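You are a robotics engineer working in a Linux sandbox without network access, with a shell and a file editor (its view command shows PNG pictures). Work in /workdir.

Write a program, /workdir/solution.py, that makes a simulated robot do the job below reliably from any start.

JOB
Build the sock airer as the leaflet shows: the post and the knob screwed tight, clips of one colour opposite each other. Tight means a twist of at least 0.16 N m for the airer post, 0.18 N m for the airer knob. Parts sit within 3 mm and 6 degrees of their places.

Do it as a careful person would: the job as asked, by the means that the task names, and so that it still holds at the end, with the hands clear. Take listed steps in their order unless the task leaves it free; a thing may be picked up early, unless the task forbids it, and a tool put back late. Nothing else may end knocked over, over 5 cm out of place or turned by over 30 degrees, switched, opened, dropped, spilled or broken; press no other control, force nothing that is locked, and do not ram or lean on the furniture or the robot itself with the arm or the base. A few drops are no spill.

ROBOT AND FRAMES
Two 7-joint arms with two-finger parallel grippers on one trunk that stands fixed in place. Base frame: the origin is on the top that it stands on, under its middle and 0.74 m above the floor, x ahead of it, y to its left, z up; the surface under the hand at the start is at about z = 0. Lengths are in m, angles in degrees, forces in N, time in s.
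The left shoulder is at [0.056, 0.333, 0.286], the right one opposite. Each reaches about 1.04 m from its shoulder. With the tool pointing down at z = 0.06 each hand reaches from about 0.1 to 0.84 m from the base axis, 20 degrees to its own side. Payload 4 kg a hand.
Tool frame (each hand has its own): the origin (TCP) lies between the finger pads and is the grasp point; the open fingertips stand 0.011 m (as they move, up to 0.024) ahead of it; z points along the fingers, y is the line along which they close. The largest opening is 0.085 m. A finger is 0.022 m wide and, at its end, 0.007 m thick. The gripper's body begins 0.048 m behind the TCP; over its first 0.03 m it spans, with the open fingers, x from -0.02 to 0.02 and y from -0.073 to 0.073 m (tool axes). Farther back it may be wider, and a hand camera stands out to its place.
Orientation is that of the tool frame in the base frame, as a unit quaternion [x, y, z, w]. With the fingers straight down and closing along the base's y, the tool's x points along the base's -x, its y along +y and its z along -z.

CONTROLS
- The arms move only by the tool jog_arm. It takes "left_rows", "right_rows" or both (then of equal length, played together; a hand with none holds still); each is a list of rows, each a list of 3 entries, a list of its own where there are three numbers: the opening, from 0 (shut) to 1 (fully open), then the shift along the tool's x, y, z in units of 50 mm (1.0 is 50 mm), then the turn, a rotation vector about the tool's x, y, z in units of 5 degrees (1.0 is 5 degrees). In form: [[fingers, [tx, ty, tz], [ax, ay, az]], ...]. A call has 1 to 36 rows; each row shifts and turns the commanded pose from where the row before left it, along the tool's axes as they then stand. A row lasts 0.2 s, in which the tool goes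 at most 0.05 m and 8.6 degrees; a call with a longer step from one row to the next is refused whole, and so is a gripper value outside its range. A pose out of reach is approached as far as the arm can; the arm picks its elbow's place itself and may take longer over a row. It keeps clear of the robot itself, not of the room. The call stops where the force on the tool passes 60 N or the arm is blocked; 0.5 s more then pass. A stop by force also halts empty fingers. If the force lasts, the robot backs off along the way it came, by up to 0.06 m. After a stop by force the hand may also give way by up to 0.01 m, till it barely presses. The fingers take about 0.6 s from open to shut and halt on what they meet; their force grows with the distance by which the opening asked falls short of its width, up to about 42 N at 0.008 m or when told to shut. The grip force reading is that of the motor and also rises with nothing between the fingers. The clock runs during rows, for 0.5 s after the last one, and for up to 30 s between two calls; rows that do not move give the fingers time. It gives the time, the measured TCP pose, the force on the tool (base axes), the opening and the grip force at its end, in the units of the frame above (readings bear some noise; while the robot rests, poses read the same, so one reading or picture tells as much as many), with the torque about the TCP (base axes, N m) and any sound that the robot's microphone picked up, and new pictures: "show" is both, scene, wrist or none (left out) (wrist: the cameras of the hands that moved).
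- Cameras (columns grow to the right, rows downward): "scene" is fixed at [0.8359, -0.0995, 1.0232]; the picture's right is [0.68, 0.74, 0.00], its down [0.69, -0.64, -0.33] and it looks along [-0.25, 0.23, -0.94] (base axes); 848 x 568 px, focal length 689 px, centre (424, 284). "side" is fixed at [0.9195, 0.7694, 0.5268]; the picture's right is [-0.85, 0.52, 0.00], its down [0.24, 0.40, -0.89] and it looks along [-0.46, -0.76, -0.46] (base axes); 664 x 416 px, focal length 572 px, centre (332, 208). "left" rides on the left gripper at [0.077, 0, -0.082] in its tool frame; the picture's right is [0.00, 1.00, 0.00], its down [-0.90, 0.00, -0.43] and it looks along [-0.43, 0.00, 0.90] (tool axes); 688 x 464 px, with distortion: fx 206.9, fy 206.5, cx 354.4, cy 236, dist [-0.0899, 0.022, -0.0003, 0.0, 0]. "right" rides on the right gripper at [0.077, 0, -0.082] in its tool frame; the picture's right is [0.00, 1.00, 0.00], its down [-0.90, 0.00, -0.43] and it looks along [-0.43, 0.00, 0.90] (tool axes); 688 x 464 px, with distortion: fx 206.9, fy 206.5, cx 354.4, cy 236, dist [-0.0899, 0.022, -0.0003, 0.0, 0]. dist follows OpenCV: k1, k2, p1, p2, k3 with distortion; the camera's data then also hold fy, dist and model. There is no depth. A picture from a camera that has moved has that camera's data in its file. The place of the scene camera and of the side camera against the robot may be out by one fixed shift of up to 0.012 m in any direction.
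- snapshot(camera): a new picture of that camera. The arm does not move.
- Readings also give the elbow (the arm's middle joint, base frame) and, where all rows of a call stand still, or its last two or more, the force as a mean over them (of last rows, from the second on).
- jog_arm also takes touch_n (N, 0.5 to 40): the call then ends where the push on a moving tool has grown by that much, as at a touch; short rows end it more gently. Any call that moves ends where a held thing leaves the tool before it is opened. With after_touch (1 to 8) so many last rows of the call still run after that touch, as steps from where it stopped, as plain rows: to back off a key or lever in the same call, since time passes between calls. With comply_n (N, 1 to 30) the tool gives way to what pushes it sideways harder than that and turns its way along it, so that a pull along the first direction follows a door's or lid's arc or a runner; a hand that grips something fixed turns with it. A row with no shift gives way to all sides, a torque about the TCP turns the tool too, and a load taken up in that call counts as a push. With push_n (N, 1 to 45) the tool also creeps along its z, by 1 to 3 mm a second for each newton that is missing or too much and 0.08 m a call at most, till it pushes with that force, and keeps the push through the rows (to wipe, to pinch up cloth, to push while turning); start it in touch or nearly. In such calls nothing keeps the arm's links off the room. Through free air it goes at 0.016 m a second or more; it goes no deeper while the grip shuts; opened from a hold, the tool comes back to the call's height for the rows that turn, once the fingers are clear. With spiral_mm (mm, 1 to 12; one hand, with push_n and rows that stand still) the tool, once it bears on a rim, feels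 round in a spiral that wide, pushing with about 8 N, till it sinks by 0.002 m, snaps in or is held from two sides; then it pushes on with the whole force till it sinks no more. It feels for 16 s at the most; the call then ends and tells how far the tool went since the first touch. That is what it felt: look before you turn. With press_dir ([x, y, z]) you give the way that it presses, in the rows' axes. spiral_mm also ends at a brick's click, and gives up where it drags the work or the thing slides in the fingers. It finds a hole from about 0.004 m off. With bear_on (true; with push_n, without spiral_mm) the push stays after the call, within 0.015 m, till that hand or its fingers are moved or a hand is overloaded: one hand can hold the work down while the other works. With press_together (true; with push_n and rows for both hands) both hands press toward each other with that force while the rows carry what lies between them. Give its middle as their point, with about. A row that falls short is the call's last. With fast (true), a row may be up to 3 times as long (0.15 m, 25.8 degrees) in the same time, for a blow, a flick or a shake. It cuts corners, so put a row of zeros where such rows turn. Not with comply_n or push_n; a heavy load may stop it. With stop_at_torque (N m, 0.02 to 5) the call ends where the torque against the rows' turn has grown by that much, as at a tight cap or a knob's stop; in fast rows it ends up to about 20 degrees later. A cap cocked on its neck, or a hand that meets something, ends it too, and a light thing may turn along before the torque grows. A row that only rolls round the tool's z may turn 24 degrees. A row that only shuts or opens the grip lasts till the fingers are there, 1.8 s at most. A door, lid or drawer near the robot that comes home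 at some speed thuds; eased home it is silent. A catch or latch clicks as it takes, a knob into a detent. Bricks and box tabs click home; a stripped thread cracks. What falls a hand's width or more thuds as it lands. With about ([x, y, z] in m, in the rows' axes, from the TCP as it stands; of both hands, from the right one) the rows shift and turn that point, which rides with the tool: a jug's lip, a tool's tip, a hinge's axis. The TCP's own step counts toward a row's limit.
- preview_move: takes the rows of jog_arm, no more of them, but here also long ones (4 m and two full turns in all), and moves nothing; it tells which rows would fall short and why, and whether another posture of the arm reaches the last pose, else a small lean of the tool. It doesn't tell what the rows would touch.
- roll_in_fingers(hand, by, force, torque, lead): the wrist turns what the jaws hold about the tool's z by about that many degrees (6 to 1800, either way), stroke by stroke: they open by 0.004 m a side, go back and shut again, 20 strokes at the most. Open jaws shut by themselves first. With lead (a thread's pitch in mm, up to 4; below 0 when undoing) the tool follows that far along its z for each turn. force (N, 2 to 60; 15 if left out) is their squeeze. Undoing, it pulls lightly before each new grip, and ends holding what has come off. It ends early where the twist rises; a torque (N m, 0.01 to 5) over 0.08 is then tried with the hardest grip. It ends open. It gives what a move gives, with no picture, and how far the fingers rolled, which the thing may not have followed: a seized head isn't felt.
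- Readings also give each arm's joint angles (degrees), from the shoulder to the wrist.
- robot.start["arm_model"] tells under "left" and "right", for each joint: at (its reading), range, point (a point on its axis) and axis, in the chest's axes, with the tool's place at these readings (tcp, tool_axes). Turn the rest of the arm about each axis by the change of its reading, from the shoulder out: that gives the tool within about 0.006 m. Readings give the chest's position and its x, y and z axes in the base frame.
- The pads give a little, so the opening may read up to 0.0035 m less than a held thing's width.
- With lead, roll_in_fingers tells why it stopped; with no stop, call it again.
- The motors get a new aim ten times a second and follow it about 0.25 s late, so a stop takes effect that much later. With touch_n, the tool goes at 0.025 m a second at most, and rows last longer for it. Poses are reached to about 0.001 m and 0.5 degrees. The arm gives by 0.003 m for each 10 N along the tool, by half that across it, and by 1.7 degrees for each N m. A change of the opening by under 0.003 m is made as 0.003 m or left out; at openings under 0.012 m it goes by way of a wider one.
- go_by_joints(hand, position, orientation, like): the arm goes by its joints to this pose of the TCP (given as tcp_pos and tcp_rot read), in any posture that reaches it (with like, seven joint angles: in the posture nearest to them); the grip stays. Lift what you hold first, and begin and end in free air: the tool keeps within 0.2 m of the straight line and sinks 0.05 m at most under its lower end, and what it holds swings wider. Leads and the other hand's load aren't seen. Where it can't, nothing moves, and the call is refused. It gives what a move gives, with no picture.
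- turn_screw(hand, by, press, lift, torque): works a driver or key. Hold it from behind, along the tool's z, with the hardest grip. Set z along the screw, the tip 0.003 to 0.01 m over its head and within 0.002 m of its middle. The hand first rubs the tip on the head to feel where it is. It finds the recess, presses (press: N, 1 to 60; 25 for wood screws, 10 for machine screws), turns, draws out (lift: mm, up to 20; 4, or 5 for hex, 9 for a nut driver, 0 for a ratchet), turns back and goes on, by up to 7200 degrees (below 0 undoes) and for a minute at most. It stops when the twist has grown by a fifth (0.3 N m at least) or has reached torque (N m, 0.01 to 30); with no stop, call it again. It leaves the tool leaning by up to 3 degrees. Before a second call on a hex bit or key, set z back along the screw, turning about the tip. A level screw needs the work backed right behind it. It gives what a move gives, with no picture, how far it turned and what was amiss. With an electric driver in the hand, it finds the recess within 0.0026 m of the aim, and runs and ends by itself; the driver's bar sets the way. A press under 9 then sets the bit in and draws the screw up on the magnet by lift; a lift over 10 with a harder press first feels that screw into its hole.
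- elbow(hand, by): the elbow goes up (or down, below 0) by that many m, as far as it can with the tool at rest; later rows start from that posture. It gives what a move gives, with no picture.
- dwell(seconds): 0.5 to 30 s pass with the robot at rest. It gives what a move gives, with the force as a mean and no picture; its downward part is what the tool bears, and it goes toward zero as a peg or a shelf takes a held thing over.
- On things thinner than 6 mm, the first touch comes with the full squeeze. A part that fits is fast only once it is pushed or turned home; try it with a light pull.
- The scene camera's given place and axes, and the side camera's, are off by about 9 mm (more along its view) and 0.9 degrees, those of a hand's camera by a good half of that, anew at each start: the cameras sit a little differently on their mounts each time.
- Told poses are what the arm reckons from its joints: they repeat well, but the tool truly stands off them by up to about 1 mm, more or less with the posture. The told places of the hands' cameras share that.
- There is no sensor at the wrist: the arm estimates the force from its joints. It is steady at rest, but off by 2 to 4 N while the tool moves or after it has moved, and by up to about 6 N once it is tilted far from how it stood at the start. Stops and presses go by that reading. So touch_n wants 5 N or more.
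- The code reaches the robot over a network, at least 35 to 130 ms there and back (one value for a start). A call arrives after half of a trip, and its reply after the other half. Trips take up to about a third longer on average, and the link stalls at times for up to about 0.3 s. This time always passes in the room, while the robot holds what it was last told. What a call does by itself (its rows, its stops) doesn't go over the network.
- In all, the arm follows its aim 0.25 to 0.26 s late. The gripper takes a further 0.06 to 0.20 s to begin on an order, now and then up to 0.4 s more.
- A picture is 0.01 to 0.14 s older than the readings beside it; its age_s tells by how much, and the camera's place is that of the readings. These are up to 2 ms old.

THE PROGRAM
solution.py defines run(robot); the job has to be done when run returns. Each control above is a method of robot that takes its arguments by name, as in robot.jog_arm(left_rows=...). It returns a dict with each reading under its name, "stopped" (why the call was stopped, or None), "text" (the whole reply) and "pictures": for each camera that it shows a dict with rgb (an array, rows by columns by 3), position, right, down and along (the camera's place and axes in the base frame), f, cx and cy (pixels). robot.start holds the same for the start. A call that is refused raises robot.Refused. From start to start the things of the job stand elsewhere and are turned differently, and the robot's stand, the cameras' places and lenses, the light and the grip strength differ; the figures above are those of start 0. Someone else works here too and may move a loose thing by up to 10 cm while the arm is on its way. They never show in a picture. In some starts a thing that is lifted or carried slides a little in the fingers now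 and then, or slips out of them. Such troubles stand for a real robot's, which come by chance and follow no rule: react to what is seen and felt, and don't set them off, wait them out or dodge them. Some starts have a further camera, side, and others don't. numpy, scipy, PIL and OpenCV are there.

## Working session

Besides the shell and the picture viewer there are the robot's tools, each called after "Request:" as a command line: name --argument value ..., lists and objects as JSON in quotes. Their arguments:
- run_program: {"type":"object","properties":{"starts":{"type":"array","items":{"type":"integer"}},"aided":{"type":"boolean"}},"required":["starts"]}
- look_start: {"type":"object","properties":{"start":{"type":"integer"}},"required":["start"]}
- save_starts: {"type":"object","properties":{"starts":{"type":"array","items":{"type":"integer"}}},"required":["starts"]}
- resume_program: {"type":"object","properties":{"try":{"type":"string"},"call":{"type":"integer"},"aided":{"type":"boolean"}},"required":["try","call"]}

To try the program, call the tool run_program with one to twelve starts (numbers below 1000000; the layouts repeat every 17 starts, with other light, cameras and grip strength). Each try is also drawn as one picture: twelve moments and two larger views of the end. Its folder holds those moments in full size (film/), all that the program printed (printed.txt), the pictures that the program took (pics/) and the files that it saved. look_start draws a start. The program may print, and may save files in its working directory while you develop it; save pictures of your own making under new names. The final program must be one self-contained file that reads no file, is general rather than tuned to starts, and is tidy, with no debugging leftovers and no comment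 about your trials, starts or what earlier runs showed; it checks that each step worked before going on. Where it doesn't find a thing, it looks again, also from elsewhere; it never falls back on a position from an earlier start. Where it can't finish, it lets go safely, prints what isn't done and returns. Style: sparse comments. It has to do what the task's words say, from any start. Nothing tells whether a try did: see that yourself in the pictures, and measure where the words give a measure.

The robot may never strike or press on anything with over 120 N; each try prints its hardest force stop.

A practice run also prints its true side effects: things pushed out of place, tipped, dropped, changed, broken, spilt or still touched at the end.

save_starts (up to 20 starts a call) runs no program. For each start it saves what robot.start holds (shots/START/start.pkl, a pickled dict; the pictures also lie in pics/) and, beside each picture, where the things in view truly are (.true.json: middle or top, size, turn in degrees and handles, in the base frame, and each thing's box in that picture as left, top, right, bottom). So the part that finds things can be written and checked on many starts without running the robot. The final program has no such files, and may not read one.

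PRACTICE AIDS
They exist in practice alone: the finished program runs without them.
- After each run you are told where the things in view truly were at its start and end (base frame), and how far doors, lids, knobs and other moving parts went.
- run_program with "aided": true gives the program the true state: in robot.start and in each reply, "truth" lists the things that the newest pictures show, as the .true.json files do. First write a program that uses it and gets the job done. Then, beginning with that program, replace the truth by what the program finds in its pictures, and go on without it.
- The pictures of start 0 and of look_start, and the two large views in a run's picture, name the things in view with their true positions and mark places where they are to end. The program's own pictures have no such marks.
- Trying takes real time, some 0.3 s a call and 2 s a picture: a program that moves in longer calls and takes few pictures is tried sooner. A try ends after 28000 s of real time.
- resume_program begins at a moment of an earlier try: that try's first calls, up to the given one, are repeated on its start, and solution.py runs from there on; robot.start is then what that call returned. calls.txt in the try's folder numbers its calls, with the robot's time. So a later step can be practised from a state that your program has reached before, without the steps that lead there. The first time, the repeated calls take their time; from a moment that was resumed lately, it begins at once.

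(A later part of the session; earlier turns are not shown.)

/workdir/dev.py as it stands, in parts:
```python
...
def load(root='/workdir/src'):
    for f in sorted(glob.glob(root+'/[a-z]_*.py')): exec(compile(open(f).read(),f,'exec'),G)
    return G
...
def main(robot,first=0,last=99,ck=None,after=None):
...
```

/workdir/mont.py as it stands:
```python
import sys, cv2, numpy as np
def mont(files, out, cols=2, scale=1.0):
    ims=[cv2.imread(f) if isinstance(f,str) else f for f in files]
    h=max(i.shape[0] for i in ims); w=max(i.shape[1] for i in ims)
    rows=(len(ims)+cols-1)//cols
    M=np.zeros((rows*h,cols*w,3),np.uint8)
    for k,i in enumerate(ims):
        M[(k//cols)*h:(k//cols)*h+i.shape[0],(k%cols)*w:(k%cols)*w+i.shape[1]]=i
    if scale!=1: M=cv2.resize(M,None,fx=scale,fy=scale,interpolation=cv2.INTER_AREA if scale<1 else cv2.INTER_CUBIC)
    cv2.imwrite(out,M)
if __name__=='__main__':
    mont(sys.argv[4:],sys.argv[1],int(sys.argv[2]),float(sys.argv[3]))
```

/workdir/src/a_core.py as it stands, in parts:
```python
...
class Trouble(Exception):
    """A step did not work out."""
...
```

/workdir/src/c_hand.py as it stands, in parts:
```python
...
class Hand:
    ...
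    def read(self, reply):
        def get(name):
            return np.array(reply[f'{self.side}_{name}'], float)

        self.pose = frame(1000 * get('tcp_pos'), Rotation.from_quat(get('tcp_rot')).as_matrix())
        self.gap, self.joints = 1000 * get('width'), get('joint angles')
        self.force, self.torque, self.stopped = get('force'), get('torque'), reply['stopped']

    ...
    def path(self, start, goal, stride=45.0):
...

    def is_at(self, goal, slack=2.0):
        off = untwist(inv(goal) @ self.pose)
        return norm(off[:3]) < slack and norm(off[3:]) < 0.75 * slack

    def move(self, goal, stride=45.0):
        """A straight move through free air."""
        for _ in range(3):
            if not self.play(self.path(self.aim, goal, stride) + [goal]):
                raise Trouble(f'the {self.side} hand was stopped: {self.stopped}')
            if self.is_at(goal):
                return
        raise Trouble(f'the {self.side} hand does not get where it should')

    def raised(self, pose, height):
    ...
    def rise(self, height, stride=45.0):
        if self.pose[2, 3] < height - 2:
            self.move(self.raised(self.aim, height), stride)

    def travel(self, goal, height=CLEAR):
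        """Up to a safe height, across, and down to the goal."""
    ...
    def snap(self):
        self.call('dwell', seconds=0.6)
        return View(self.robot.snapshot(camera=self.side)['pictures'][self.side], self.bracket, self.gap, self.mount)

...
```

```bash
cd /workdir && cat src/d_job.py dev.py
```

```text
# ---------------------------------------------------------------- finding

SLIDING = (6, 6, 0.5, 0, 0, 0)
TURNING = (6, 6, 0.5, 0, 0, 6)


def place(xy, z, heading=0.0):
    return frame((xy[0], xy[1], z)) @ yaw(heading)


def best(found, least):
    """The poses among (pose, support) that are supported well enough, the best first."""
    return [pose for pose, support in sorted(found, key=lambda item: -item[1]) if support > least]


def spot_round(view, shape, colour, z, top, sizes, among=()):
    found = [fit(shape, place(oblong(blob)[0], z), [view], (9, 9, 1, 0, 0, 0), (12, 12, 0, 0, 0, 0), among=among)
             for blob in view.blobs(colour, z + top, *sizes)[:6]]
    return best(found, 0.4)


def spot_hub(view, z=FLOOR, among=()):
    found = [fit(HUB, place(oblong(blob)[0], z), [view], (9, 9, 6, 0, 0, 30), (15, 15, 0, 0, 0, 45), among=among)
             for blob in view.blobs('teal', z + 20, 1300, 7000)[:3]]
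    return best(found, 0.55)


def lying(pose):
    return tilt(pose) > 45


def refit_post(view, pose, span=5):
    if not lying(pose):
        return fit(POST, pose, [view], (9, 9, 2, 0, 0, 0), (2 * span, 2 * span, 0, 0, 0, 0))
    about = frame(carry(pose, (0, 0, 60))) @ yaw(bearing(pose[:2, 2]))
    return fit(POST, pose, [view], (9, 9, 0.5, 0, 1, 9), (1.5 * span, span, 0, 0, 0, 1.5 * span), about)


def spot_post(view):
    guesses = []
    for blob in view.blobs('wood', 19, 500, 3500)[:3]:
        middle, heading = oblong(blob)[:2]
        guesses += [place(middle, 17.3, heading + flip) @ pitch(87) @ shift(z=-43) for flip in (0, 180)]
    guesses += [place(oblong(blob)[0], FLOOR) for blob in view.blobs('wood', FLOOR + 43, 80, 2500)[:3]]
    return best([refit_post(view, guess, 7) for guess in guesses], 0.5)


def refit_knob(view, pose, span=4):
    if not lying(pose):
        return fit(KNOB, pose, [view], SLIDING, (span, span, 0, 0, 0, 0))
    about = frame(carry(pose, (0, 0, 10)))
    return fit(KNOB, pose, [view], (6, 6, 0.5, 0, 0, 20), (span, span, 0, 0, 0, 25), about)


def spot_knob(view):
    guesses = []
    for blob in view.blobs('teal', 22, 250, 1800)[:3]:
        middle = oblong(blob)[0]
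        guesses += [place(middle, FLOOR)]
        guesses += [place(middle, FLOOR + 15, heading) @ pitch(90) @ shift(z=-10) for heading in range(0, 360, 45)]
    return best([refit_knob(view, guess, 6) for guess in guesses], 0.4)


def spot_arms(view):
    found = []
    for blob in view.blobs('white', RACK + 10, 700, 3200)[:8]:
        middle, heading, length, _ = oblong(blob)
        if 85 < length < 130:
            guesses = [place(middle, RACK - 18, heading + flip) @ shift(-46.5) for flip in (0, 180)]
            found.append(max((fit(ARM, guess, [view], TURNING, (6, 6, 0, 0, 0, 9), guess @ shift(46.5))
                              for guess in guesses), key=lambda item: item[1]))
    return best(found, 0.5)


def obstacles(view, own):
    """Points on the tray's rim and on the outlines of the parts other than the one at own."""
    points = [np.zeros((1, 2))]
    for tray in view.blobs('grey', 15, 25000, 80000):
        corners = cv2.boxPoints(cv2.minAreaRect(tray.astype(np.float32)))
        corners += 3 * (corners.mean(0) - corners) / norm(corners[0] - corners.mean(0))
        points += [np.linspace(a, b, 100) for a, b in zip(corners, np.roll(corners, 1, 0))]
    for colour in ('teal', 'yellow', 'wood'):
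        points += [blob for blob in view.blobs(colour, 18, 200, 7000)
                   if cv2.pointPolygonTest(blob.astype(np.float32), tuple(map(float, own[:2])), True) < -3]
    return np.concatenate(points)


def room(tool, gap, points):
    """How far the fingers stay from the nearest of these points."""
    tips = place(carry(tool, (0, 0, finger_reach(gap) - 6)), 0, heading_of(tool))
    x, y = np.abs(carry(inv(tips), np.c_[points, 0 * points[:, 0]])[:, :2]).T
    return np.maximum(x - 13, np.abs(y - gap / 2 - 2) - 6).min()


# ---------------------------------------------------------------- the job

POST_TRAY, MIDDLE, ARM_TRAY = (510, -280), (490, 0), (510, 300)


class Job:
    def __init__(self, robot):
        self.left, self.right = Hand(robot, 'left'), Hand(robot, 'right')
        self.axis = np.array(MIDDLE, float)
        self.hub_heading = 0.0
        self.built = []

    def standing(self):
        """What is built so far, where it now stands."""
        return [(shape, place(self.axis, 0) @ pose) for shape, pose in self.built]

    def find(self, hand, name, spot, near, z=0):
        """Looks for a thing from one place after another; gives the view and the poses found."""
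        for aside in ((0, 0), (-50, 90), (-50, -90), (60, 0)):
            view = hand.look((*np.add(near[:2], aside), z), max(317 - z, 190))
            poses = spot(view)
            if poses:
                return view, poses
        raise Trouble(f'{name} is nowhere to be seen')

    def calibrate(self, hand, hub, lowest, among=()):
        """Finds how the hand's camera sits on its mount, from several views of the hub."""
        hand.mount[:] = 0
        views, seen = [], []
        first = hand.easy_heading(hub[:3, 3], hand.outward(hub[:3, 3]) + np.array([-90, 90]))
        inward = carry(yaw(hand.outward(hub[:3, 3])), (-70, 0, 0))
        for turn, higher, aside in ((0, 110, 0), (0, 0, 0), (180, 0, 0), (180, 110, 0), (180, 55, 1)):
            hand.travel(pointing((*hub[:2, 3], lowest + higher) + aside * inward, first + turn), lowest)
            views.append(hand.snap())
            pose, support = fit(HUB, hub, views[-1:], (15, 15, 9, 0, 0, 5), (18, 18, 9, 0, 0, 0), among=among)
            if support < 0.5:
                raise Trouble('the hub is not where it was')
            seen.append(pose[:3, 3] - hub[:3, 3])
        system = np.concatenate([np.c_[np.eye(3)[:, :2], -view.told[:3, :3]] for view in views])
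        solution = np.linalg.lstsq(system, np.concatenate(seen), rcond=None)[0]
        hand.mount[:3] = solution[2:]
        hub, support = fit(HUB, shift(*solution[:2]) @ hub, views, (5, 5, 0.3, 0, 0, 5), among=among, mount=hand.mount)
        if support < 0.75:
            raise Trouble('the views of the hub do not agree')
        return hub

    def prepare_right(self):
        self.left.park()
        hub = self.find(self.right, 'the hub', spot_hub, POST_TRAY)[1][0]
        post = self.find(self.right, 'the post', spot_post, POST_TRAY)[1][0]
        self.calibrate(self.right, place(hub[:2, 3], FLOOR, bearing(hub[:2, 0])), 90 if lying(post) else 185)

    def prepare_left(self):
        self.right.park()
        hub = self.find(self.left, 'the hub', lambda view: spot_hub(view, COLLAR), self.axis, COLLAR + 20)[1][0]
        self.axis = hub[:2, 3]
        self.note_hub(self.calibrate(self.left, place(self.axis, COLLAR, bearing(hub[:2, 0])), 200, self.standing()))

    def note_hub(self, hub):
        self.axis = hub[:2, 3]
        self.hub_heading += wrap(bearing(hub[:2, 0]) - self.hub_heading, 90)

    # ------------------------------------------------------------ taking and setting

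    def grasp(self, hand, tool, width, slack, height):
        """Closes the fingers at this pose. False if something was in their way."""
        hand.set_gap(width + slack)
        hand.travel(shift(z=28) @ tool, height)
        if not hand.feel(tool, 4, 7) and hand.pose[2, 3] > tool[2, 3] + 2:
            hand.rise(height)
            return False
        hand.set_gap(0)
        if not width - 4.5 < hand.gap < width + 2:
            hand.set_gap(width + slack)
            hand.rise(height)
            raise Trouble('the fingers did not close on the part')
        return True

    def take(self, hand, pose, grips, height, points=None):
        """Takes a part by the first of the grips (tool, width, slack) that has room; gives its pose in the tool."""
        if points is not None:
            grips = sorted(grips, key=lambda grip: -min(1.5, room(grip[0], grip[1] + grip[2], points)))
        for tool, width, slack in grips[:3]:
            if self.grasp(hand, tool, width, slack, height):
                held = inv(hand.pose) @ pose
                hand.move(shift(z=25) @ hand.aim, 8)
                return held
        raise Trouble('the fingers find no room beside the part')

    def in_hand(self, view, shape, held, among=()):
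        """The held part's pose in the tool, also after it has slid between the pads."""
        pads = view.tool @ shift(z=15)
        kept, support = fit(shape, view.tool @ held, [view], (0.7, 0.7, 0.7, 0.7, 0.7, 0.7), about=pads, among=among)
        slid, better = fit(shape, view.tool @ held, [view], (5, 0.7, 5, 0.7, 5, 0.7), (10, 0, 12, 0, 10, 0), pads, among)
        if max(support, better) < 0.35:
            raise Trouble('the part is not in the fingers as it should be')
        return inv(view.tool) @ (slid if better > support + 0.06 else kept)

    def set_in(self, hand, shape, held, seat, entry, heading, locate):
        """Lowers the held part onto its seat, which it begins to enter so far above it."""
        skew = np.eye(4)

        def tool_at(height):
            tool, pivot = shift(z=height) @ seat() @ inv(held), frame(seat()[:3, 3])
            turn = 0 if heading is None else heading - heading_of(tool)
            return pivot @ yaw(turn) @ inv(pivot) @ tool @ skew

        top = max([STUD_TOP] + [POST_TOP] * bool(self.built))
        hover = tool_at(max(entry, top - seat()[2, 3]) + 14)
        back = 77 if tilt(hover) > 160 else 150
        hand.travel(frame(carry(yaw(heading_of(hover)), (back, 0, 0))) @ hover, hover[2, 3])
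        view = hand.snap()
        locate(view, [(shape, view.tool @ held)], 8)
        held = self.in_hand(view, shape, held, self.standing())
        hand.move(tool_at(max(entry, top - seat()[2, 3]) + 14), 25)
        hand.move(tool_at(entry + 9), 10)
        hand.feel(tool_at(entry + 5), 0.5)
        view = hand.snap()
        held, skew = self.in_hand(view, shape, held, self.standing()), inv(view.tool) @ hand.pose
        note('correct', (tool_at(entry + 5) - hand.pose)[:3, 3])
        hand.feel(tool_at(entry + 3), 0.3)
        hand.feel(tool_at(entry - 4), 0.4)
        if not hand.stopped:
            hand.feel(tool_at(-5), 1.0)
        depth = hand.pose[2, 3] - tool_at(0)[2, 3]
        note('depth', depth, hand.stopped, hand.force, hand.pose[:2, 3] - tool_at(0)[:2, 3])
        if depth > 2.5:
            down = hand.pose[:3, :3].T @ (0, 0, -1)
            reply = hand.call('jog_arm', **{f'{hand.side}_rows': [[0, [0, 0, 0], [0, 0, 0]]] * 5}, push_n=8, spiral_mm=2.5,
                              press_dir=down.tolist())
            depth = hand.pose[2, 3] - tool_at(0)[2, 3]
            note('spiral', depth, hand.stopped, hand.force, hand.pose[:2, 3] - tool_at(0)[:2, 3], reply)
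        view = hand.snap()
        held = self.in_hand(view, shape, held, self.standing())
        depth = (view.tool @ held)[2, 3] - seat()[2, 3]
        note('seen depth', depth, tilt(view.tool @ held))
        if depth > 2.5:
            raise Trouble('the part does not go in')

    def let_go(self, hand, slack, height):
        hand.set_gap(hand.gap + slack)
        hand.aim = hand.pose
        hand.move(shift(z=25) @ hand.aim, 10)
        hand.rise(height)

    def locator(self, shape, z):
        def locate(view, among, span):
            pose = place(self.axis, z, self.hub_heading)
            turning = shape is HUB
            pose, support = fit(shape, pose, [view], TURNING if turning else SLIDING, (span, span, 0, 0, 0, span * turning),
                                among=among + self.standing())
            if support < 0.4:
                raise Trouble('the airer is not where it was')
            self.axis = pose[:2, 3]
            if turning:
                self.note_hub(pose)
        return locate

    # ------------------------------------------------------------ the steps

    def set_post(self):
        hand = self.right
        self.axis = self.find(hand, 'the foot', lambda view: spot_round(view, FOOT, 'white', 0, 12, (6000, 17000)),
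                              self.axis)[1][0][:2, 3]
        view, (pose, *_) = self.find(hand, 'the post', spot_post, POST_TRAY)
        points = obstacles(view, carry(pose, (0, 0, 43)))
        if lying(pose):
            pose = refit_post(hand.look(carry(pose, (0, 0, 65)), 170), pose)[0]
            grips = []
            for along, width in ((79, 30), (46, 22), (38, 22), (30, 22)):
                x, y, _ = carry(pose, (0, 0, along))
                tool = pointing((x, y, FLOOR + 6.5), bearing(-pose[:2, 2]), -25) @ shift(z=-finger_reach(width))
                grips.append((frame(carry(yaw(heading_of(tool)), (4, 0, 0))) @ tool, width, 7))
            held = self.take(hand, pose, grips, 110, points)
            hand.rise(200)
            heading = -100
        else:
            heading = hand.easy_heading(pose[:3, 3])
            pose = refit_post(hand.look(carry(pose, (0, 0, 90)), 175, heading, lead=0.3), pose)[0]
            held = self.take(hand, pose, [(pointing(carry(pose, (0, 0, 99)), heading), 30, 16)], 190)
            heading = hand.easy_heading(self.axis.tolist() + [0])
        self.set_in(hand, POST, held, lambda: place(self.axis, BOSS + 5), 9, heading, self.locator(FOOT, 0))
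        self.let_go(hand, 16, CLEAR)

    def screw(self, hand, tool, width):
        if not self.grasp(hand, tool, width, 14, CLEAR):
            raise Trouble('the fingers cannot get round the part')
        for _ in range(4):
            reply = hand.call('roll_in_fingers', hand=hand.side, by=1440, force=20, torque=0.12, lead=1.5)
            note('roll', hand.pose[:3, 3], reply)
            if hand.stopped and 'twist' in hand.stopped:
                break
        hand.opening = float(hand.gap / FULL_GAP)

    def screw_post(self):
        hand = self.right
        heading = hand.outward(self.axis) + 180
        view = hand.look((*self.axis, COLLAR), 170, heading)
        self.locator(STAND, 0)(view, [], 8)
        self.screw(hand, pointing((*self.axis, COLLAR + 5 + 9), heading), 30)
        hand.set_gap(42)
        hand.feel(pointing((*self.axis, POST_TOP - 48 - 12), heading), 1.5, 14)
        note('palm', hand.pose[:3, 3], hand.force, hand.stopped)
        hand.set_gap(0)
        t0 = hand.torque
        hand.play([hand.aim @ yaw(a) for a in np.arange(1, 37) * 1.5], stop_at_torque=0.35)
        note('tight', heading_of(hand.pose) - heading, hand.force, t0, hand.torque, hand.stopped)
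        self.let_go(hand, 16, CLEAR)
        self.built.append((STAND, np.eye(4)))

    def set_hub(self):
        hand = self.right
        view, (pose, *_) = self.find(hand, 'the hub', spot_hub, POST_TRAY)
        points = obstacles(view, pose[:3, 3])
        pose = place(pose[:2, 3], FLOOR, bearing(pose[:2, 0]))
        headings = [hand.easy_heading(pose[:3, 3], bearing(pose[:2, 0]) + np.array([k, k + 180])) for k in (0, 90)]
        pose = fit(HUB, pose, [hand.look(carry(pose, (0, 0, 20)), 150, headings[0], 90)], TURNING, (5, 5, 0, 0, 0, 5))[0]
        headings = [h + wrap(bearing(pose[:2, 0]) - h, 90) for h in headings]
        grips = [(pointing(carry(pose, (0, 0, 3 + finger_reach(56))), h), 56, 9) for h in headings]
        held = self.take(hand, pose, grips, 80, points)
        self.hub_heading = self.left.outward(self.axis) + 45
        heading = hand.easy_heading((*self.axis, 0), self.hub_heading + np.arange(0, 360, 90))
        self.set_in(hand, HUB, held, lambda: place(self.axis, COLLAR), SPINDLE_TOP - COLLAR, heading, self.locator(STAND, 0))
        self.let_go(hand, 14, CLEAR)

    def set_arm(self, number):
        hand = self.left
        pose = min(self.find(hand, 'an arm', spot_arms, ARM_TRAY, RACK)[1], key=lambda pose: pose[0, 3])
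        heading = bearing(pose[:2, 0])
        view = hand.look(carry(pose, (30, 0, 28)), 140, heading, 130, 0.2)
        pose = fit(ARM, pose, [view], TURNING, (4, 4, 0, 0, 0, 0))[0]
        tool = pointing(carry(pose, (5, 0, 19.3 + finger_reach(13))), bearing(pose[:2, 0]))
        held = self.take(hand, pose, [(tool, 13, 12)], 130)

        def seat():
            return place(self.axis, COLLAR + 2, self.hub_heading + 90 * number) @ shift(SOCKET)

        self.set_in(hand, ARM, held, seat, 18, None, self.locator(HUB, COLLAR))
        self.let_go(hand, 8, CLEAR)
        self.built.append((ARM, inv(place(self.axis, 0)) @ seat()))

    def set_disc(self):
        hand = self.right
        self.left.park()
        view, (pose, *_) = self.find(hand, 'the lock disc', lambda v: spot_round(v, DISC, 'yellow', FLOOR, 10, (1200, 3800)),
                                     POST_TRAY)
        points = obstacles(view, pose[:3, 3])
        heading = hand.easy_heading(pose[:3, 3])
        pose = fit(DISC, pose, [hand.look(carry(pose, (0, 0, 10)), 150, heading, 80)], SLIDING, (5, 5, 0, 0, 0, 0))[0]
        headings = [hand.easy_heading(pose[:3, 3], (heading + k, heading + k + 180)) for k in range(0, 180, 30)]
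        grips = [(pointing(carry(pose, (0, 0, 1.3 + finger_reach(54))), h), 54, 9) for h in headings]
        held = self.take(hand, pose, grips, 80, points)
        heading = hand.easy_heading((*self.axis, 0), self.hub_heading + np.arange(45, 360, 90))
        self.set_in(hand, DISC, held, lambda: place(self.axis, COLLAR + 30), SPINDLE_TOP - COLLAR - 30, heading,
                    self.locator(HUB, COLLAR))
        self.let_go(hand, 14, CLEAR)

    def set_knob(self):
        hand = self.right
        view, (pose, *_) = self.find(hand, 'the knob', spot_knob, POST_TRAY)
        points = obstacles(view, carry(pose, (0, 0, 10)))
        heading = hand.easy_heading(pose[:3, 3])
        pose = spot_knob(hand.look(carry(pose, (0, 0, 15)), 140, heading, 80))[0]
        if lying(pose):
            x, y, _ = carry(pose, (0, 0, 12))
            tool = pointing((x, y, FLOOR + 8), bearing(-pose[:2, 2]), -35) @ shift(z=-finger_reach(30))
            held = self.take(hand, pose, [(frame(carry(yaw(heading_of(tool)), (4, 0, 0))) @ tool, 30, 12)], 100)
            hand.rise(CLEAR)
            heading = -100
        else:
            headings = [hand.easy_heading(pose[:3, 3], (heading + k, heading + k + 180)) for k in range(0, 180, 30)]
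            grips = [(pointing(carry(pose, (0, 0, 3 + finger_reach(30))), h), 30, 12) for h in headings]
            held = self.take(hand, pose, grips, 80, points)
            heading = hand.easy_heading((*self.axis, 0))
        self.set_in(hand, KNOB, held, lambda: place(self.axis, COLLAR + 45), 9, heading, self.locator(DISC, COLLAR + 30))
        self.let_go(hand, 14, CLEAR)

    def screw_knob(self):
        hand = self.right
        heading = hand.outward(self.axis) + 180
        view = hand.look((*self.axis, COLLAR + 40), 150, heading)
        self.locator(DISC, COLLAR + 30)(view, [(KNOB, place(self.axis, COLLAR + 45))], 8)
        self.screw(hand, pointing((*self.axis, COLLAR + 45 + 3 + finger_reach(30)), heading), 30)
        hand.set_gap(0)
        t0 = hand.torque
        hand.play([hand.aim @ yaw(a) for a in np.arange(1, 37) * 1.5], stop_at_torque=0.35)
        note('tight', heading_of(hand.pose) - heading, hand.force, t0, hand.torque, hand.stopped)
        self.let_go(hand, 16, CLEAR)
        hand.park()

    def set_clip(self, number, colour):
        hand = self.left
        hub = self.find(hand, 'the lock disc', lambda v: spot_round(v, DISC, 'yellow', COLLAR + 30, 10, (800, 3800)), self.axis, 158)
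        self.axis = hub[1][0][:2, 3]
        view = hub[0]
        arm = place(self.axis, COLLAR + 2, self.hub_heading + 90 * number) @ shift(SOCKET)
        arm = fit(ARM, arm, [view], (1, 1, 1, 0, 0, 30), (0, 0, 0, 0, 0, 44), place(self.axis, 0),
                  [(DISC, place(self.axis, COLLAR + 30))])[0]
        self.hub_heading = bearing(arm[:2, 0]) - 90 * number
        eye = [carry(arm, (EYE, 0, 0))]
        pose = self.find(hand, f'a {colour} clip', lambda v: spot_round(v, CLIP, colour, RACK - 66, 78, (300, 1100)),
                         ARM_TRAY, RACK)[1][0]
        heading = hand.outward(pose[:3, 3]) + 180
        pose = fit(CLIP, pose, [hand.look(carry(pose, (0, 0, 78)), 140, heading, 130)], SLIDING, (4, 4, 0, 0, 0, 0))[0]
        tool = pointing(carry(pose, (0, 0, 67.3)), heading, 20) @ shift(-11, 0, -finger_reach(26))
        tool = frame(carry(yaw(heading), (0, 0, 0))) @ tool
        held = self.take(hand, pose, [(tool, 26, 10)], 130)

    def build(self):
        for step in self.steps():
            step()

    def steps(self):
        return [self.prepare_right, self.set_post, self.screw_post, self.set_hub, self.prepare_left,
                *(lambda n=n: self.set_arm(n) for n in range(4)), self.set_disc, self.set_knob, self.screw_knob]
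# development harness: runs src/*.py with logging, saved views and checkpoints
import sys,glob,pickle,re,time,traceback,os
import numpy as np
sys.path.insert(0,'/workdir')
np.set_printoptions(precision=2,suppress=True,linewidth=220)
G={}
def load(root='/workdir/src'):
    for f in sorted(glob.glob(root+'/[a-z]_*.py')): exec(compile(open(f).read(),f,'exec'),G)
    return G
LOG=[]; STATE={'calls':0,'time':0,'pics':0}
def extra(r): return ' | '.join(l for l in r['text'].split('\n') if l and not re.match(r'(left|right)_|chest|time',l))[:400]
def fmt(a):
    if isinstance(a,dict) and 'text' in a: return extra(a)
    if isinstance(a,(float,np.floating)): return f'{a:.2f}'
    return str(a)
def log(*a):
    LOG.append(f"[{STATE['calls']} t{STATE['time']:.0f} p{STATE['pics']}] "+' '.join(map(fmt,a)))
    open('log.txt','a').write(LOG[-1]+'\n')
class Wrap:
    def __init__(s,r): s._r=r; s.start=r.start; s.Refused=r.Refused
    def __getattr__(s,n):
        f=getattr(s._r,n)
        def g(**k):
            STATE['calls']+=1; r=f(**k); STATE['time']=r.get('time',STATE['time'])
            if n=='dwell': pass
            elif n!='snapshot':
                h='left' if 'left_rows' in k or k.get('hand')=='left' else 'right'
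                o={a:b for a,b in k.items() if 'rows' not in a and a not in('hand','position','orientation','like','press_dir')}
                log('   ',n,h[0],len(k.get(h+'_rows',[])),o or '',np.array(r[h+'_tcp_pos'])*1000,'F',r[h+'_force'],'Tz',r[h+'_torque'][2],'w',round(r[h+'_width']*1000,1),'q',np.round(r[h+'_joint angles']).astype(int),r['stopped'] or '',*( [r] if re.search('sound|heard|thud|click|crack',r['text']) else []))
            else: STATE['last']=r
            return r
        return g
def instrument():
    G['note']=lambda *a:log('NOTE',*a)
    H=G['Hand']; snap=H.snap
    def mysnap(self):
        v=snap(self); STATE['pics']+=1; v.n=STATE['pics']; p=dict(STATE['last']['pictures'][self.side]); p.pop('rgb')
        pickle.dump(dict(pic=p,jpg=G['cv2'].imencode('.png',STATE['last']['pictures'][self.side]['rgb'])[1],tool=self.pose,bracket=self.bracket,gap=self.gap,mount=self.mount.copy(),side=self.side,joints=self.joints,truth=STATE['last'].get('truth')),open(f'v{v.n:03d}.pkl','wb')); return v
    H.snap=mysnap
    fit=G['fit']; names={id(v):k for k,v in G.items() if isinstance(v,G['Shape'])}
    def myfit(shape,pose,views,sigma,*a,**k):
        p,s=fit(shape,pose,views,sigma,*a,**k); d=G['untwist'](np.linalg.inv(pose)@p)
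        log('  fit',names.get(id(shape)),[v.n for v in views],f'{s:.2f}',p[:3,3],'tilt',G['tilt'](p),'hd',G['bearing'](p[:2,0]),'d',d,*(['mount',k['mount']] if k.get('mount') is not None else []))
        FITS.append((names.get(id(shape)),[v.n for v in views],p,s,pose)); return p,s
    G['fit']=myfit
FITS=[]
def pack(job):
    names={id(v):k for k,v in G.items() if isinstance(v,G['Shape'])}
    d={k:v for k,v in job.__dict__.items() if k not in('left','right','built')}
    d['built']=[(names[id(s)],p) for s,p in getattr(job,'built',[])]
    d['hands']={h:{k:getattr(getattr(job,h),k) for k in('mount','opening','first_joints','aim','bracket')} for h in('left','right')}
    return d
def make(robot,ck=None):
    load(); instrument()
    if ck:
        st=pickle.load(open(ck,'rb')); am=st['arm_model']; r=robot.dwell(seconds=0.5); r['arm_model']=am; r['pictures']={h:dict(position=[0,0,0],right=[1,0,0],down=[0,1,0],along=[0,0,1]) for h in('left','right')}; robot.start=r
        STATE['calls']=st['calls']+1
    w=Wrap(robot); job=G['Job'](w)
    if ck:
        d=st['job']
        for h,v in d.pop('hands').items(): getattr(job,h).__dict__.update(v)
        b=d.pop('built'); job.__dict__.update(d)
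        if b: job.built=[(G[n],p) for n,p in b]
    return job,w
def checkpoint(job,w,name):
    pickle.dump(dict(job=pack(job),calls=STATE['calls'],arm_model=w.start['arm_model']),open(f'ck_{name}.pkl','wb'))
def main(robot,first=0,last=99,ck=None,after=None):
    job,w=make(robot,ck)
    try:
        for i,step in enumerate(job.steps()):
            if first<=i<=last:
                checkpoint(job,w,i); log('STEP',i); step()
            if i==last+1: checkpoint(job,w,i); log('STEP',i)
        if after: after(job,w)
    except Exception as e:
        log('FAIL',repr(e),traceback.format_exc().split('\n')[-7:-1] if not isinstance(e,G['Trouble']) else [l.strip()[-40:] for l in traceback.format_exc().split('\n') if 'File' in l])
    pickle.dump(FITS,open('fits.pkl','wb'))
    print('\n'.join(l for l in LOG if re.search('FAIL',l))); print(LOG[-1][:100])
```

```bash
cd /workdir && cat lay.py dv.py lg.sh; python3 - <<'E'
import json
t=json.load(open('shots/0/pics/000_scene.true.json')) if __import__('os').path.exists('shots/0/pics/000_scene.true.json') else None
import glob
print(glob.glob('shots/0/**',recursive=True))
E
```

```text
import json,pickle,glob,numpy as np
from kin import *
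from devlib import down
def truth(k):
    T={}
    for f in sorted(glob.glob(f'/workdir/shots/{k}/pics/*.true.json')):
        for t in json.load(open(f))['things']:
            if 'centre' in t and not any(np.allclose(t['centre'],u['centre']) for u in T.get(t['name'],[])): T.setdefault(t['name'],[]).append(t)
    return T
if __name__=='__main__':
  for k in range(17):
    s=pickle.load(open(f'shots/{k}/start.pkl','rb')); T=truth(k)
    f=A(T['airer foot'][0]['centre']); out=[]
    for h in('left','right'):
        c=Chain(s['arm_model'][h],A(s['chest position'])); P=c.fk(c.at)[2]
        sh=P[1]; out.append(np.hypot(*(f-sh)[:2]))
    L=[np.linalg.norm(P[3]-P[1]),np.linalg.norm(P[5]-P[3]),np.linalg.norm(c.tcp-P[5])]
    p=T['airer post'][0]; tr=T['airer post tray'][0]
    a=np.radians(p.get('yaw',0)); d=A([np.cos(a),np.sin(a)]); b=np.radians(tr['yaw']); M=A([[np.cos(b),-np.sin(b)],[np.sin(b),np.cos(b)]])
    rel=lambda n:np.round((A(T[n][0]['centre'][:2])-tr['centre'][:2])@M*1000).astype(int)
    print(k,np.round(s['chest position'],3),'foot',f[:2],'dL %.2f dR %.2f'%tuple(out),'tray',tr['centre'][:2],tr['size'][:2],'post',rel('airer post'),round(p.get('yaw',0)-tr['yaw']),'hub',rel('airer hub'),'disc',rel('lock disc'),'knob',rel('airer knob'),'clipy',max(t['centre'][1] for t in T['blue sock clip']))
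  print(L,sh)
import sys,pickle,glob,json,time
for _f in sorted(glob.glob('/workdir/src/[a-z]_*.py')): exec(compile(open(_f).read(),_f,'exec'))
from mont import mont
np.set_printoptions(precision=2,suppress=True,linewidth=200)
def snap(run,name,cam,mount=np.zeros(6)):
    r=pickle.load(open(f'/workdir/runs/{run}/snap_{name}.pkl','rb'))
    tool=frame(1000*np.array(r[cam+'_tcp_pos']),Rotation.from_quat(r[cam+'_tcp_rot']).as_matrix())
    return View(r['pictures'][cam],inv(tool)@camera_pose(r['pictures'][cam]),1000*r[cam+'_width'],mount)
def overlay(v,items,size=440,pad=12,among=()):
    P=np.concatenate([v.pixels(v.edges(s,p,among)[0]) for s,p in items]+[np.zeros((0,2))])
    if not len(P): P=np.array([[0,0],[680,460.]])
    c=(P.min(0)+P.max(0))/2; h=(P.max(0)-P.min(0)).max()/2+pad; k=size/(2*h)
    M=np.array([[k,0,size/2-k*c[0]],[0,k,size/2-k*c[1]]])
    im=np.clip(cv2.warpAffine(v.rgb,M,(size,size),flags=cv2.INTER_CUBIC),0,255).astype(np.uint8)[:,:,::-1].copy()
    for p in P@M[:,:2].T+M[:,2]: cv2.circle(im,(int(p[0]*16),int(p[1]*16)),16,(0,0,255),-1,cv2.LINE_AA,4)
    return im
def merit(shape,pose,V,among=()):
    t=n=0
    for v in V:
        P,N=v.edges(shape,pose,among)
        if not len(P): continue
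        f,w,_=v.trace(P,N,1.5); m=((v.pixels(P)-f)*N).sum(1); t+=(w*np.exp(-(m/.5)**2)).sum(); n+=len(P)
    return t/n
def tune(make,x,items,sigma,steps=(1,.5,.25,.12)):
    x=np.array(x,float); items=[list(i) for i in items]
    def f(x):
        s=make(*x); return np.mean([merit(s,fit(s,p,V,sigma)[0] if refit else p,V) for p,V in items])
    for st in steps:
        for rep in range(2):
            for i in items: i[0]=fit(make(*x),i[0],i[1],sigma)[0]
            refit=False; b=f(x)
            for k in range(len(x)):
                for d in(st,-st):
                    for _ in range(3):
                        y=x.copy(); y[k]+=d; c=f(y)
                        if c>b: x,b=y,c
                        else: break
        print(st,x,round(b,3))
    return x,[i[0] for i in items]
def rundir(n): return glob.glob(f'/workdir/runs/{int(n):03d}_*')[0]
def view(run,n,mount=None):
    d=pickle.load(open(f'{rundir(run)}/v{n:03d}.pkl','rb')); p=d['pic']; p['rgb']=cv2.imdecode(d['jpg'],1)
    v=View(p,d['bracket'] if 'bracket' in d else inv(d['tool'])@camera_pose(p),d['gap'],d['mount'] if mount is None else mount); v.n=n; v.raw=p['rgb']; v.truth=d.get('truth'); return v
def fits(run): return pickle.load(open(f'{rundir(run)}/fits.pkl','rb'))
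def show(run,ns,cols=3,size=440,out='view/a.png',pad=25):
    F=fits(run); ims=[]
    for n in ns:
        v=view(run,abs(n)); L={}
        for name,vs,p,s,_ in F:
            if abs(n) in vs and (name not in L or s>=L[name][1]-.06): L[name]=(p,s)
        im=overlay(v,[(globals()[k],p) for k,(p,s) in L.items()] if n>0 else [],size,pad)
        cv2.putText(im,f'{abs(n)} '+' '.join(f'{k} {s:.2f}' for k,(p,s) in L.items()),(4,16),0,.5,(0,255,255),1); ims.append(im)
    mont(ims,out,cols)
if __name__=='__main__': show(sys.argv[1],[int(a) for a in sys.argv[2:]])
#!/bin/bash
# lg.sh RUN [first call [last call [grep]]] : compact log
f=$(ls -d /workdir/runs/$(printf %03d $1)_*)/log.txt
awk -v a="${2:-0}" -v b="${3:-99999}" '{n=substr($1,2)+0} n>=a && n<=b' $f | sed -E 's/ +/ /g; s/\[ /[/g; s/ \]/]/g; s/jog_arm/j/; s/stopped in row ([0-9]+) \([a-z]+ hand\): the (force|torque)[^;]*;[^[]*/STOP\1 /; s/ tilt 0.00//' | grep -E "${4:-.}" | cut -c1-${5:-230}
['shots/0/', 'shots/0/start.pkl', 'shots/0/pics', 'shots/0/pics/000_scene.png', 'shots/0/pics/000_left.json', 'shots/0/pics/000_left.png', 'shots/0/pics/000_side.true.json', 'shots/0/pics/000_scene.json', 'shots/0/pics/000_scene.true.json', 'shots/0/pics/000_right.true.json', 'shots/0/pics/000_right.png', 'shots/0/pics/000_left.true.json', 'shots/0/pics/000_side.json', 'shots/0/pics/000_right.json', 'shots/0/pics/000_side.png']
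```

```bash
cd /workdir && ls runs; ls runs/020_start0 | head -80 | tr '\n' ' '; cat runs/020_start0/printed.txt | head -60
```

```text
002_start0
003_start0
004_start0
005_start0
006_start0
007_start7
008_start7
009_start7
010_start7
011_start7
012_start7
013_start7
014_start7
015_start7
016_start0
017_start0
018_start0
019_start0
020_start0
calls.txt ck_0.pkl ck_1.pkl ck_2.pkl ck_3.pkl ck_4.pkl ck_5.pkl ck_6.pkl ck_7.pkl ck_8.pkl ck_9.pkl film film.png fits.pkl log.txt pics printed.txt solution.py v001.pkl v002.pkl v003.pkl v004.pkl v005.pkl v006.pkl v007.pkl v008.pkl v009.pkl v010.pkl v011.pkl v012.pkl v013.pkl v014.pkl v015.pkl v016.pkl v017.pkl v018.pkl v019.pkl v020.pkl v021.pkl v022.pkl v023.pkl v024.pkl v025.pkl v026.pkl v027.pkl v028.pkl v029.pkl v030.pkl v031.pkl v032.pkl v033.pkl v034.pkl v035.pkl v036.pkl v037.pkl v038.pkl v039.pkl v040.pkl v041.pkl v042.pkl v043.pkl v044.pkl v045.pkl [268 t513 p45] FAIL Trouble('the left hand does not get where it should') ['File "/workdir/dev.py", line 72, in main', 'dir/src/d_job.py", line 340, in set_disc', 'orkdir/src/c_hand.py", line 152, in park', 'kdir/src/c_hand.py", line 109, in travel', 'workdir/src/c_hand.py", line 91, in move']
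[268 t513 p45] FAIL Trouble('the left hand does not get where it should') ['File "/workdir/dev.py", 
```

```bash
cd /workdir && python3 - <<'E'
import json
t=json.load(open('shots/0/pics/000_scene.true.json'))
for k,v in t.items():
    if k!='things': print(k,v)
for x in t['things']: print({k:v for k,v in x.items() if k!='box'})
E
./lg.sh 20 140 172
```

```text
time_s 0.0
{'name': 'airer foot', 'centre': [0.487, 0.071, 0.021], 'size': [0.128, 0.128, 0.042], 'yaw': 154.0, 'tilt': 0, 'foot_top_z': [0.0, 0.042]}
{'name': 'airer hub', 'centre': [0.474, -0.193, 0.014], 'size': [0.056, 0.056, 0.02], 'yaw': -112.0, 'tilt': 0, 'foot_top_z': [0.004, 0.024]}
{'name': 'airer arm', 'centre': [0.599, 0.263, 0.07], 'size': [0.105, 0.028, 0.028], 'yaw': 86.0, 'tilt': 0, 'foot_top_z': [0.056, 0.084]}
{'name': 'orange sock clip', 'centre': [0.607, 0.364, 0.047], 'size': [0.026, 0.026, 0.078], 'yaw': 86.0, 'tilt': 0, 'foot_top_z': [0.008, 0.086]}
{'name': 'airer arm', 'centre': [0.543, 0.267, 0.07], 'size': [0.105, 0.028, 0.028], 'yaw': 86.0, 'tilt': 0, 'foot_top_z': [0.056, 0.084]}
{'name': 'blue sock clip', 'centre': [0.495, 0.372, 0.047], 'size': [0.026, 0.026, 0.078], 'yaw': 86.0, 'tilt': 0, 'foot_top_z': [0.008, 0.086]}
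{'name': 'airer arm', 'centre': [0.487, 0.271, 0.07], 'size': [0.105, 0.028, 0.028], 'yaw': 86.0, 'tilt': 0, 'foot_top_z': [0.056, 0.084]}
{'name': 'orange sock clip', 'centre': [0.551, 0.368, 0.047], 'size': [0.026, 0.026, 0.078], 'yaw': 86.0, 'tilt': 0, 'foot_top_z': [0.008, 0.086]}
{'name': 'airer arm', 'centre': [0.432, 0.275, 0.07], 'size': [0.105, 0.028, 0.028], 'yaw': 86.0, 'tilt': 0, 'foot_top_z': [0.056, 0.084]}
{'name': 'blue sock clip', 'centre': [0.439, 0.376, 0.047], 'size': [0.026, 0.026, 0.078], 'yaw': 86.0, 'tilt': 0, 'foot_top_z': [0.008, 0.086]}
{'name': 'lock disc', 'centre': [0.584, -0.175, 0.009], 'size': [0.054, 0.054, 0.01], 'yaw': 90.0, 'tilt': 0, 'foot_top_z': [0.004, 0.014]}
{'name': 'airer post', 'centre': [0.521, -0.313, 0.019], 'size': [0.03, 0.03, 0.144], 'yaw': 11.0, 'tilt': 87, 'foot_top_z': [0.0, 0.038]}
{'name': 'airer knob', 'centre': [0.584, -0.275, 0.023], 'size': [0.03, 0.03, 0.039], 'yaw': 90.0, 'tilt': 0, 'foot_top_z': [0.004, 0.043]}
{'name': 'airer arm tray', 'centre': [0.518, 0.31, 0.037], 'size': [0.228, 0.268, 0.074], 'yaw': 86.0, 'tilt': 0, 'foot_top_z': [0.0, 0.074]}
{'name': 'airer post tray', 'centre': [0.524, -0.225, 0.009], 'size': [0.228, 0.268, 0.017], 'yaw': 90.0, 'tilt': 0, 'foot_top_z': [0.0, 0.017]}
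{'name': 'sock airer leaflet', 'centre': [0.223, -0.042, 0.133], 'size': [0.42, 0.193, 0.265], 'yaw': 94.0, 'tilt': 0, 'foot_top_z': [0.0, 0.265]}
[140 t299 p25] fit HUB [25] 0.94 [486.25 69.8 117.53] hd 13.96 d [-3.04 1.01 -0.47 0. 0. 0.14]
[140 t299 p25] fit HUB [21, 22, 23, 24, 25] 0.84 [487.68 70.05 118.] hd 13.74 d [0.15 0.38 -0. 0. 0. -0.08] mount [1.95 1.41 -0.51 0.53 -0.14 -0.04]
[140 t299 p25] STEP 5
[141 t301 p25] j l 5 [510.7 252.5 256.1] F [-0.6, -0.3, 0.5] Tz -0.06 w 85.10 q [12 23 3 88 -1 70 -98] 
[142 t302 p25] j l 2 [511. 252.2 235.4] F [-0.3, -0.4, 1.7] Tz 0.05 w 85.10 q [11 24 2 90 -1 66 -99] 
[144 t304 p26] fit ARM [26] 0.70 [597.84 215.45 56.05] hd 85.79 d [-1.05 6.66 0.05 0. 0. -4.21]
[144 t304 p26] fit ARM [26] 0.33 [604.16 303.46 56.1] hd -94.13 d [6.04 -0.34 0.1 0. 0. -4.13]
[144 t304 p26] fit ARM [26] 0.79 [430.61 227.61 55.99] hd 85.83 d [-1.64 8.89 -0.01 0. 0. -4.17]
[144 t304 p26] fit ARM [26] 0.46 [436.82 315.91 56.03] hd -93.88 d [6.34 -2.68 0.03 0. 0. -3.88]
[144 t304 p26] fit ARM [26] 0.84 [541.52 219.8 55.98] hd 85.91 d [-0.45 7.48 -0.02 0. 0. -4.09]
[144 t304 p26] fit ARM [26] 0.48 [547.88 307.88 56.06] hd -94.19 d [5.37 -1.12 0.06 0. 0. -4.19]
[144 t304 p26] fit ARM [26] 0.94 [486.21 223.71 55.92] hd 85.83 d [-1.04 8.04 -0.08 0. 0. -4.17]
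[144 t304 p26] fit ARM [26] 0.49 [492.69 311.8 56.03] hd -94.25 d [5.95 -1.56 0.03 0. 0. -4.25]
[145 t310 p26] j l 24 [436.6 306.3 235.7] F [0.0, -2.2, 1.0] Tz 0.13 w 85.10 q [-26 18 -38 104 12 63 78] 
[146 t311 p26] j l 4 [436.1 306.3 141.4] F [-0.4, -0.9, 1.6] Tz 0.00 w 85.10 q [-21 26 -33 113 19 46 71] 
[148 t312 p27] fit ARM [27] 0.93 [430.09 228.59 55.91] hd 85.84 d [0.94 0.59 -0.08 0. 0. 0.02]
[149 t314 p27] j l 2 [436.2 306.4 141.7] F [-0.5, -1.1, 1.5] Tz 0.01 w 24.90 q [-21 26 -33 113 19 46 71] 
[150 t315 p27] j l 3 [429.9 233.4 141.4] F [0.6, -0.7, 1.0] Tz 0.11 w 24.90 q [-10 26 -33 112 20 47 60] 
[151 t316 p27] j l 2 [430.7 233.5 127.7] F [1.0, -1.3, 1.8] Tz 0.15 w 24.90 q [-9 28 -32 113 21 45 59] 
[152 t318 p27] j l 7 {'touch_n': 7} [429.7 233.4 99.8] F [-1.1, -0.7, 3.3] Tz 0.13 w 24.90 q [-7 31 -30 115 24 40 57] 
[153 t319 p27] j l 2 [429.7 233.4 99.9] F [-1.3, -0.6, 3.6] Tz 0.14 w 12.70 q [-7 31 -30 115 24 40 57] 
[154 t321 p27] j l 5 [429.9 233.2 124.5] F [0.4, -1.1, 0.6] Tz -0.03 w 12.70 q [-9 28 -32 113 21 44 59] 
[155 t322 p27] j l 4 [430.9 233.3 230.4] F [0.5, -0.5, 2.5] Tz 0.10 w 12.70 q [-14 19 -37 103 13 62 67] 
[156 t325 p27] j l 10 [584.4 93.9 229.6] F [0.4, -1.4, 1.0] Tz -0.08 w 12.70 q [4 48 -48 62 34 84 122] 
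[158 t326 p28] fit HUB [28] 0.85 [488.28 69.93 117.33] hd 13.69 d [0.56 -0.26 -0.67 0. 0. -0.04]
[158 t326 p28] fit ARM [28] 0.70 [578.06 92.12 184.14] tilt 1.72 hd 13.67 d [-1. 0.46 -0.78 0.38 1.2 -0.11]
[158 t326 p28] fit ARM [28] 0.73 [578.89 92.3 185.19] tilt 3.34 hd 13.60 d [-0.15 0.44 0.28 0.26 2.92 -0.2]
[159 t328 p28] j l 5 [510.2 76.3 230.5] F [1.6, -2.6, 1.4] Tz 0.13 w 12.70 q [3 39 -50 79 32 75 113] 
[160 t330 p28] j l 5 [510.6 76.4 190.8] F [0.8, -1.9, 4.8] Tz 0.13 w 12.70 q [3 42 -48 82 34 69 111] 
[161 t332 p28] j l 8 {'touch_n': 6} [510.7 76.2 188.] F [2.0, -2.3, 1.7] Tz 0.17 w 12.70 q [3 42 -48 83 34 69 111] 
[163 t333 p29] fit ARM [29] 0.59 [507.01 74.69 143.62] tilt 1.07 hd 14.59 d [0.94 -0.11 0.63 0.2 -0.62 0.89]
[163 t333 p29] fit ARM [29] 0.74 [508.02 74.79 139.51] tilt 3.07 hd 13.73 d [1.91 -0.24 -3.48 -0.16 3.5 0.03]
[163 t333 p29] NOTE correct [-4.74 -1.41 3.58]
[164 t337 p29] j l 18 {'touch_n': 6} [505.5 74.2 188.6] F [1.4, -1.5, 2.5] Tz 0.13 w 12.70 q [4 40 -48 86 36 66 108] 
[165 t342 p29] j l 18 {'touch_n': 6} [506.3 74.4 183.] F [-0.2, 0.1, 3.7] Tz 0.05 w 12.70 q [4 40 -47 86 36 65 107] 
[166 t343 p29] j l 19 {'touch_n': 6} [506. 74.5 183.] F [-1.1, -1.1, 3.0] Tz 0.13 w 12.70 q [4 40 -47 86 36 66 108] STOP5 
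[166 t343 p29] NOTE depth 14.32 STOP5 [-1.1 -1.1 3.] [0.04 -0.19]
[167 t348 p29] j l 5 {'push_n': 8, 'spiral_mm': 2.5} [507.9 77.2 164.7] F [-1.6, 0.3, 2.3] Tz 0.19 w 12.70 q [4 42 -46 88 37 63 107] stopped in row 5 (left hand): it sank and bears again, or is held from two sides; the commanded p
[167 t348 p29] NOTE spiral -3.98 stopped in row 5 (left hand): it sank and bears again, or is held from two sides; the commanded pose is now the measured one [-1.6 0.3 2.3] [1.94 2.51] left joints allow a turn about the tool's z o
[169 t349 p30] fit ARM [30] 0.78 [507.51 76.06 115.64] tilt 0.72 hd 13.82 d [-0.1 -0.39 -0.2 -0.43 -0.08 0.18]
[169 t349 p30] fit ARM [30] 0.78 [507.91 76.14 114.73] tilt 0.54 hd 13.80 d [0.31 -0.42 -1.11 -0.46 -0.59 0.16]
[169 t349 p30] NOTE seen depth -4.36 0.72
[170 t351 p30] j l 2 [507.9 77.2 164.6] F [-1.5, 0.3, 1.6] Tz 0.19 w 20.70 q [4 42 -46 88 37 63 107] 
[171 t352 p30] j l 4 [507.9 77.1 189.7] F [1.2, -0.4, 0.7] Tz 0.01 w 20.70 q [4 40 -48 85 35 67 109] 
[172 t353 p30] j l 3 [507.6 77.8 235.2] F [-0.6, -1.7, 3.3] Tz -0.03 w 20.70 q [3 37 -49 81 32 73 111] 
[172 t353 p30] STEP 6
```

View /workdir/runs/020_start0/film.png

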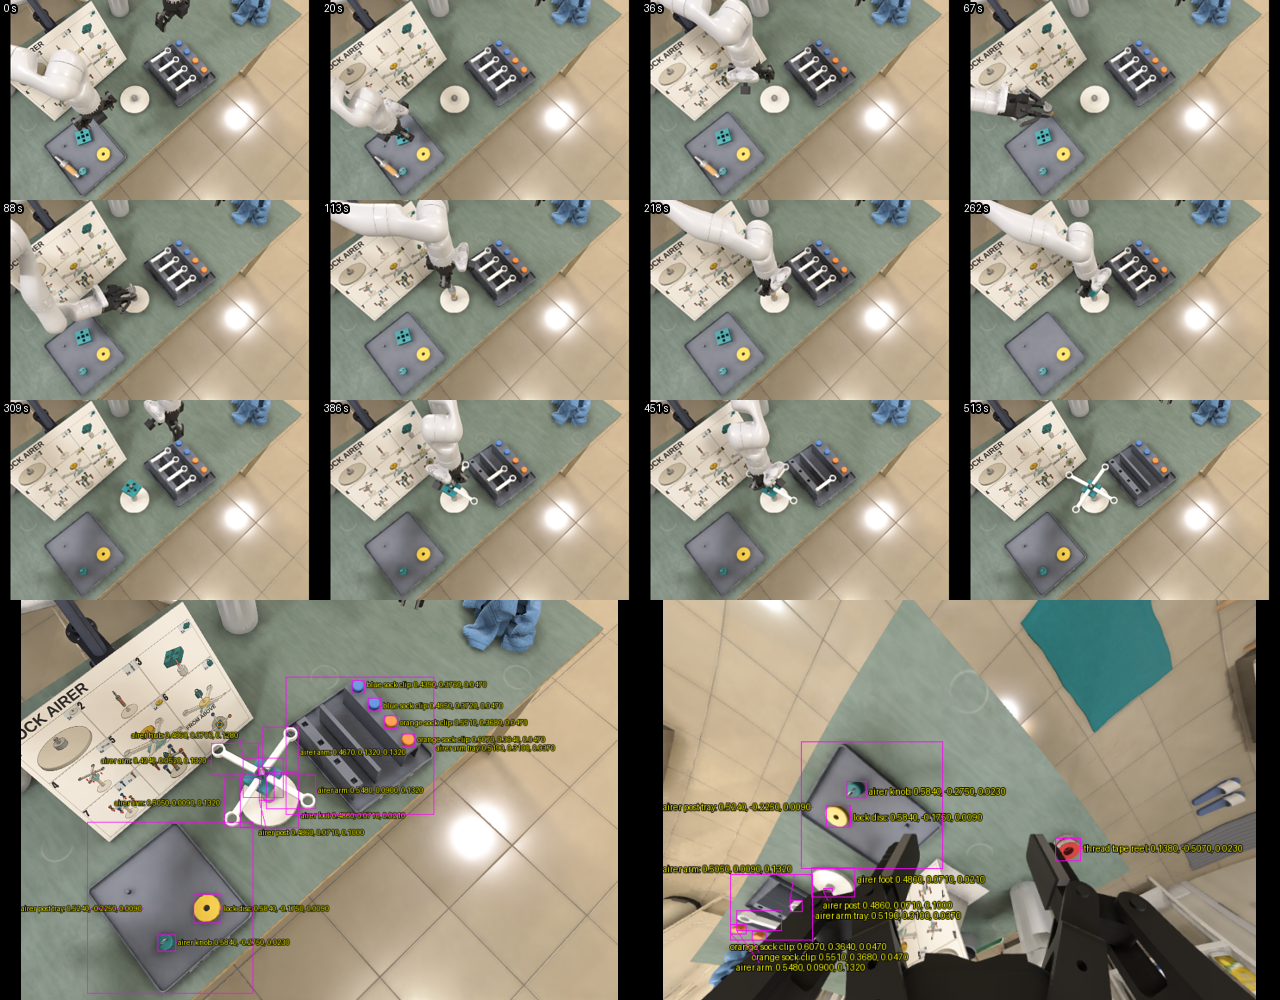

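```bash
cd /workdir && python3 - <<'E'
import re
p='src/c_hand.py'; s=open(p).read()
s=s.replace("""            if self.is_at(goal):
                return
        raise Trouble(f'the {self.side} hand does not get""","""            if self.is_at(goal):
                return
            self.aim = self.pose
        raise Trouble(f'the {self.side} hand does not get""")
s=s.replace("def is_at(self, goal, slack=2.0)","def is_at(self, goal, slack=2.5)")
open(p,'w').write(s)
p='src/d_job.py'; s=open(p).read()
s=s.replace("COLLAR + 30","COLLAR + 28").replace("SPINDLE_TOP - COLLAR - 30","SPINDLE_TOP - COLLAR - 28")
open(p,'w').write(s)
E
cat > solution.py <<'E'
import dev
def after(job,w):
    G=dev.G; h=job.right
    for lean,hd in ((70,-100),(80,-60)):
        t=G['pointing']((*job.axis,150),hd,lean)@G['shift'](-20,0,-130)
        h.travel(t,260); h.snap()
    h.rise(260)
def run(robot): dev.main(robot,9,9,ck='/workdir/runs/020_start0/ck_9.pkl',after=after)
E
tail -8 runs/020_start0/calls.txt | cut -c1-150
```

```text
261 503.5 s jog_arm
262 504.9 s jog_arm
263 506.1 s jog_arm
264 507.1 s jog_arm
265 510.0 s jog_arm
266 511.0 s jog_arm
267 511.9 s jog_arm
268 512.9 s jog_arm
```

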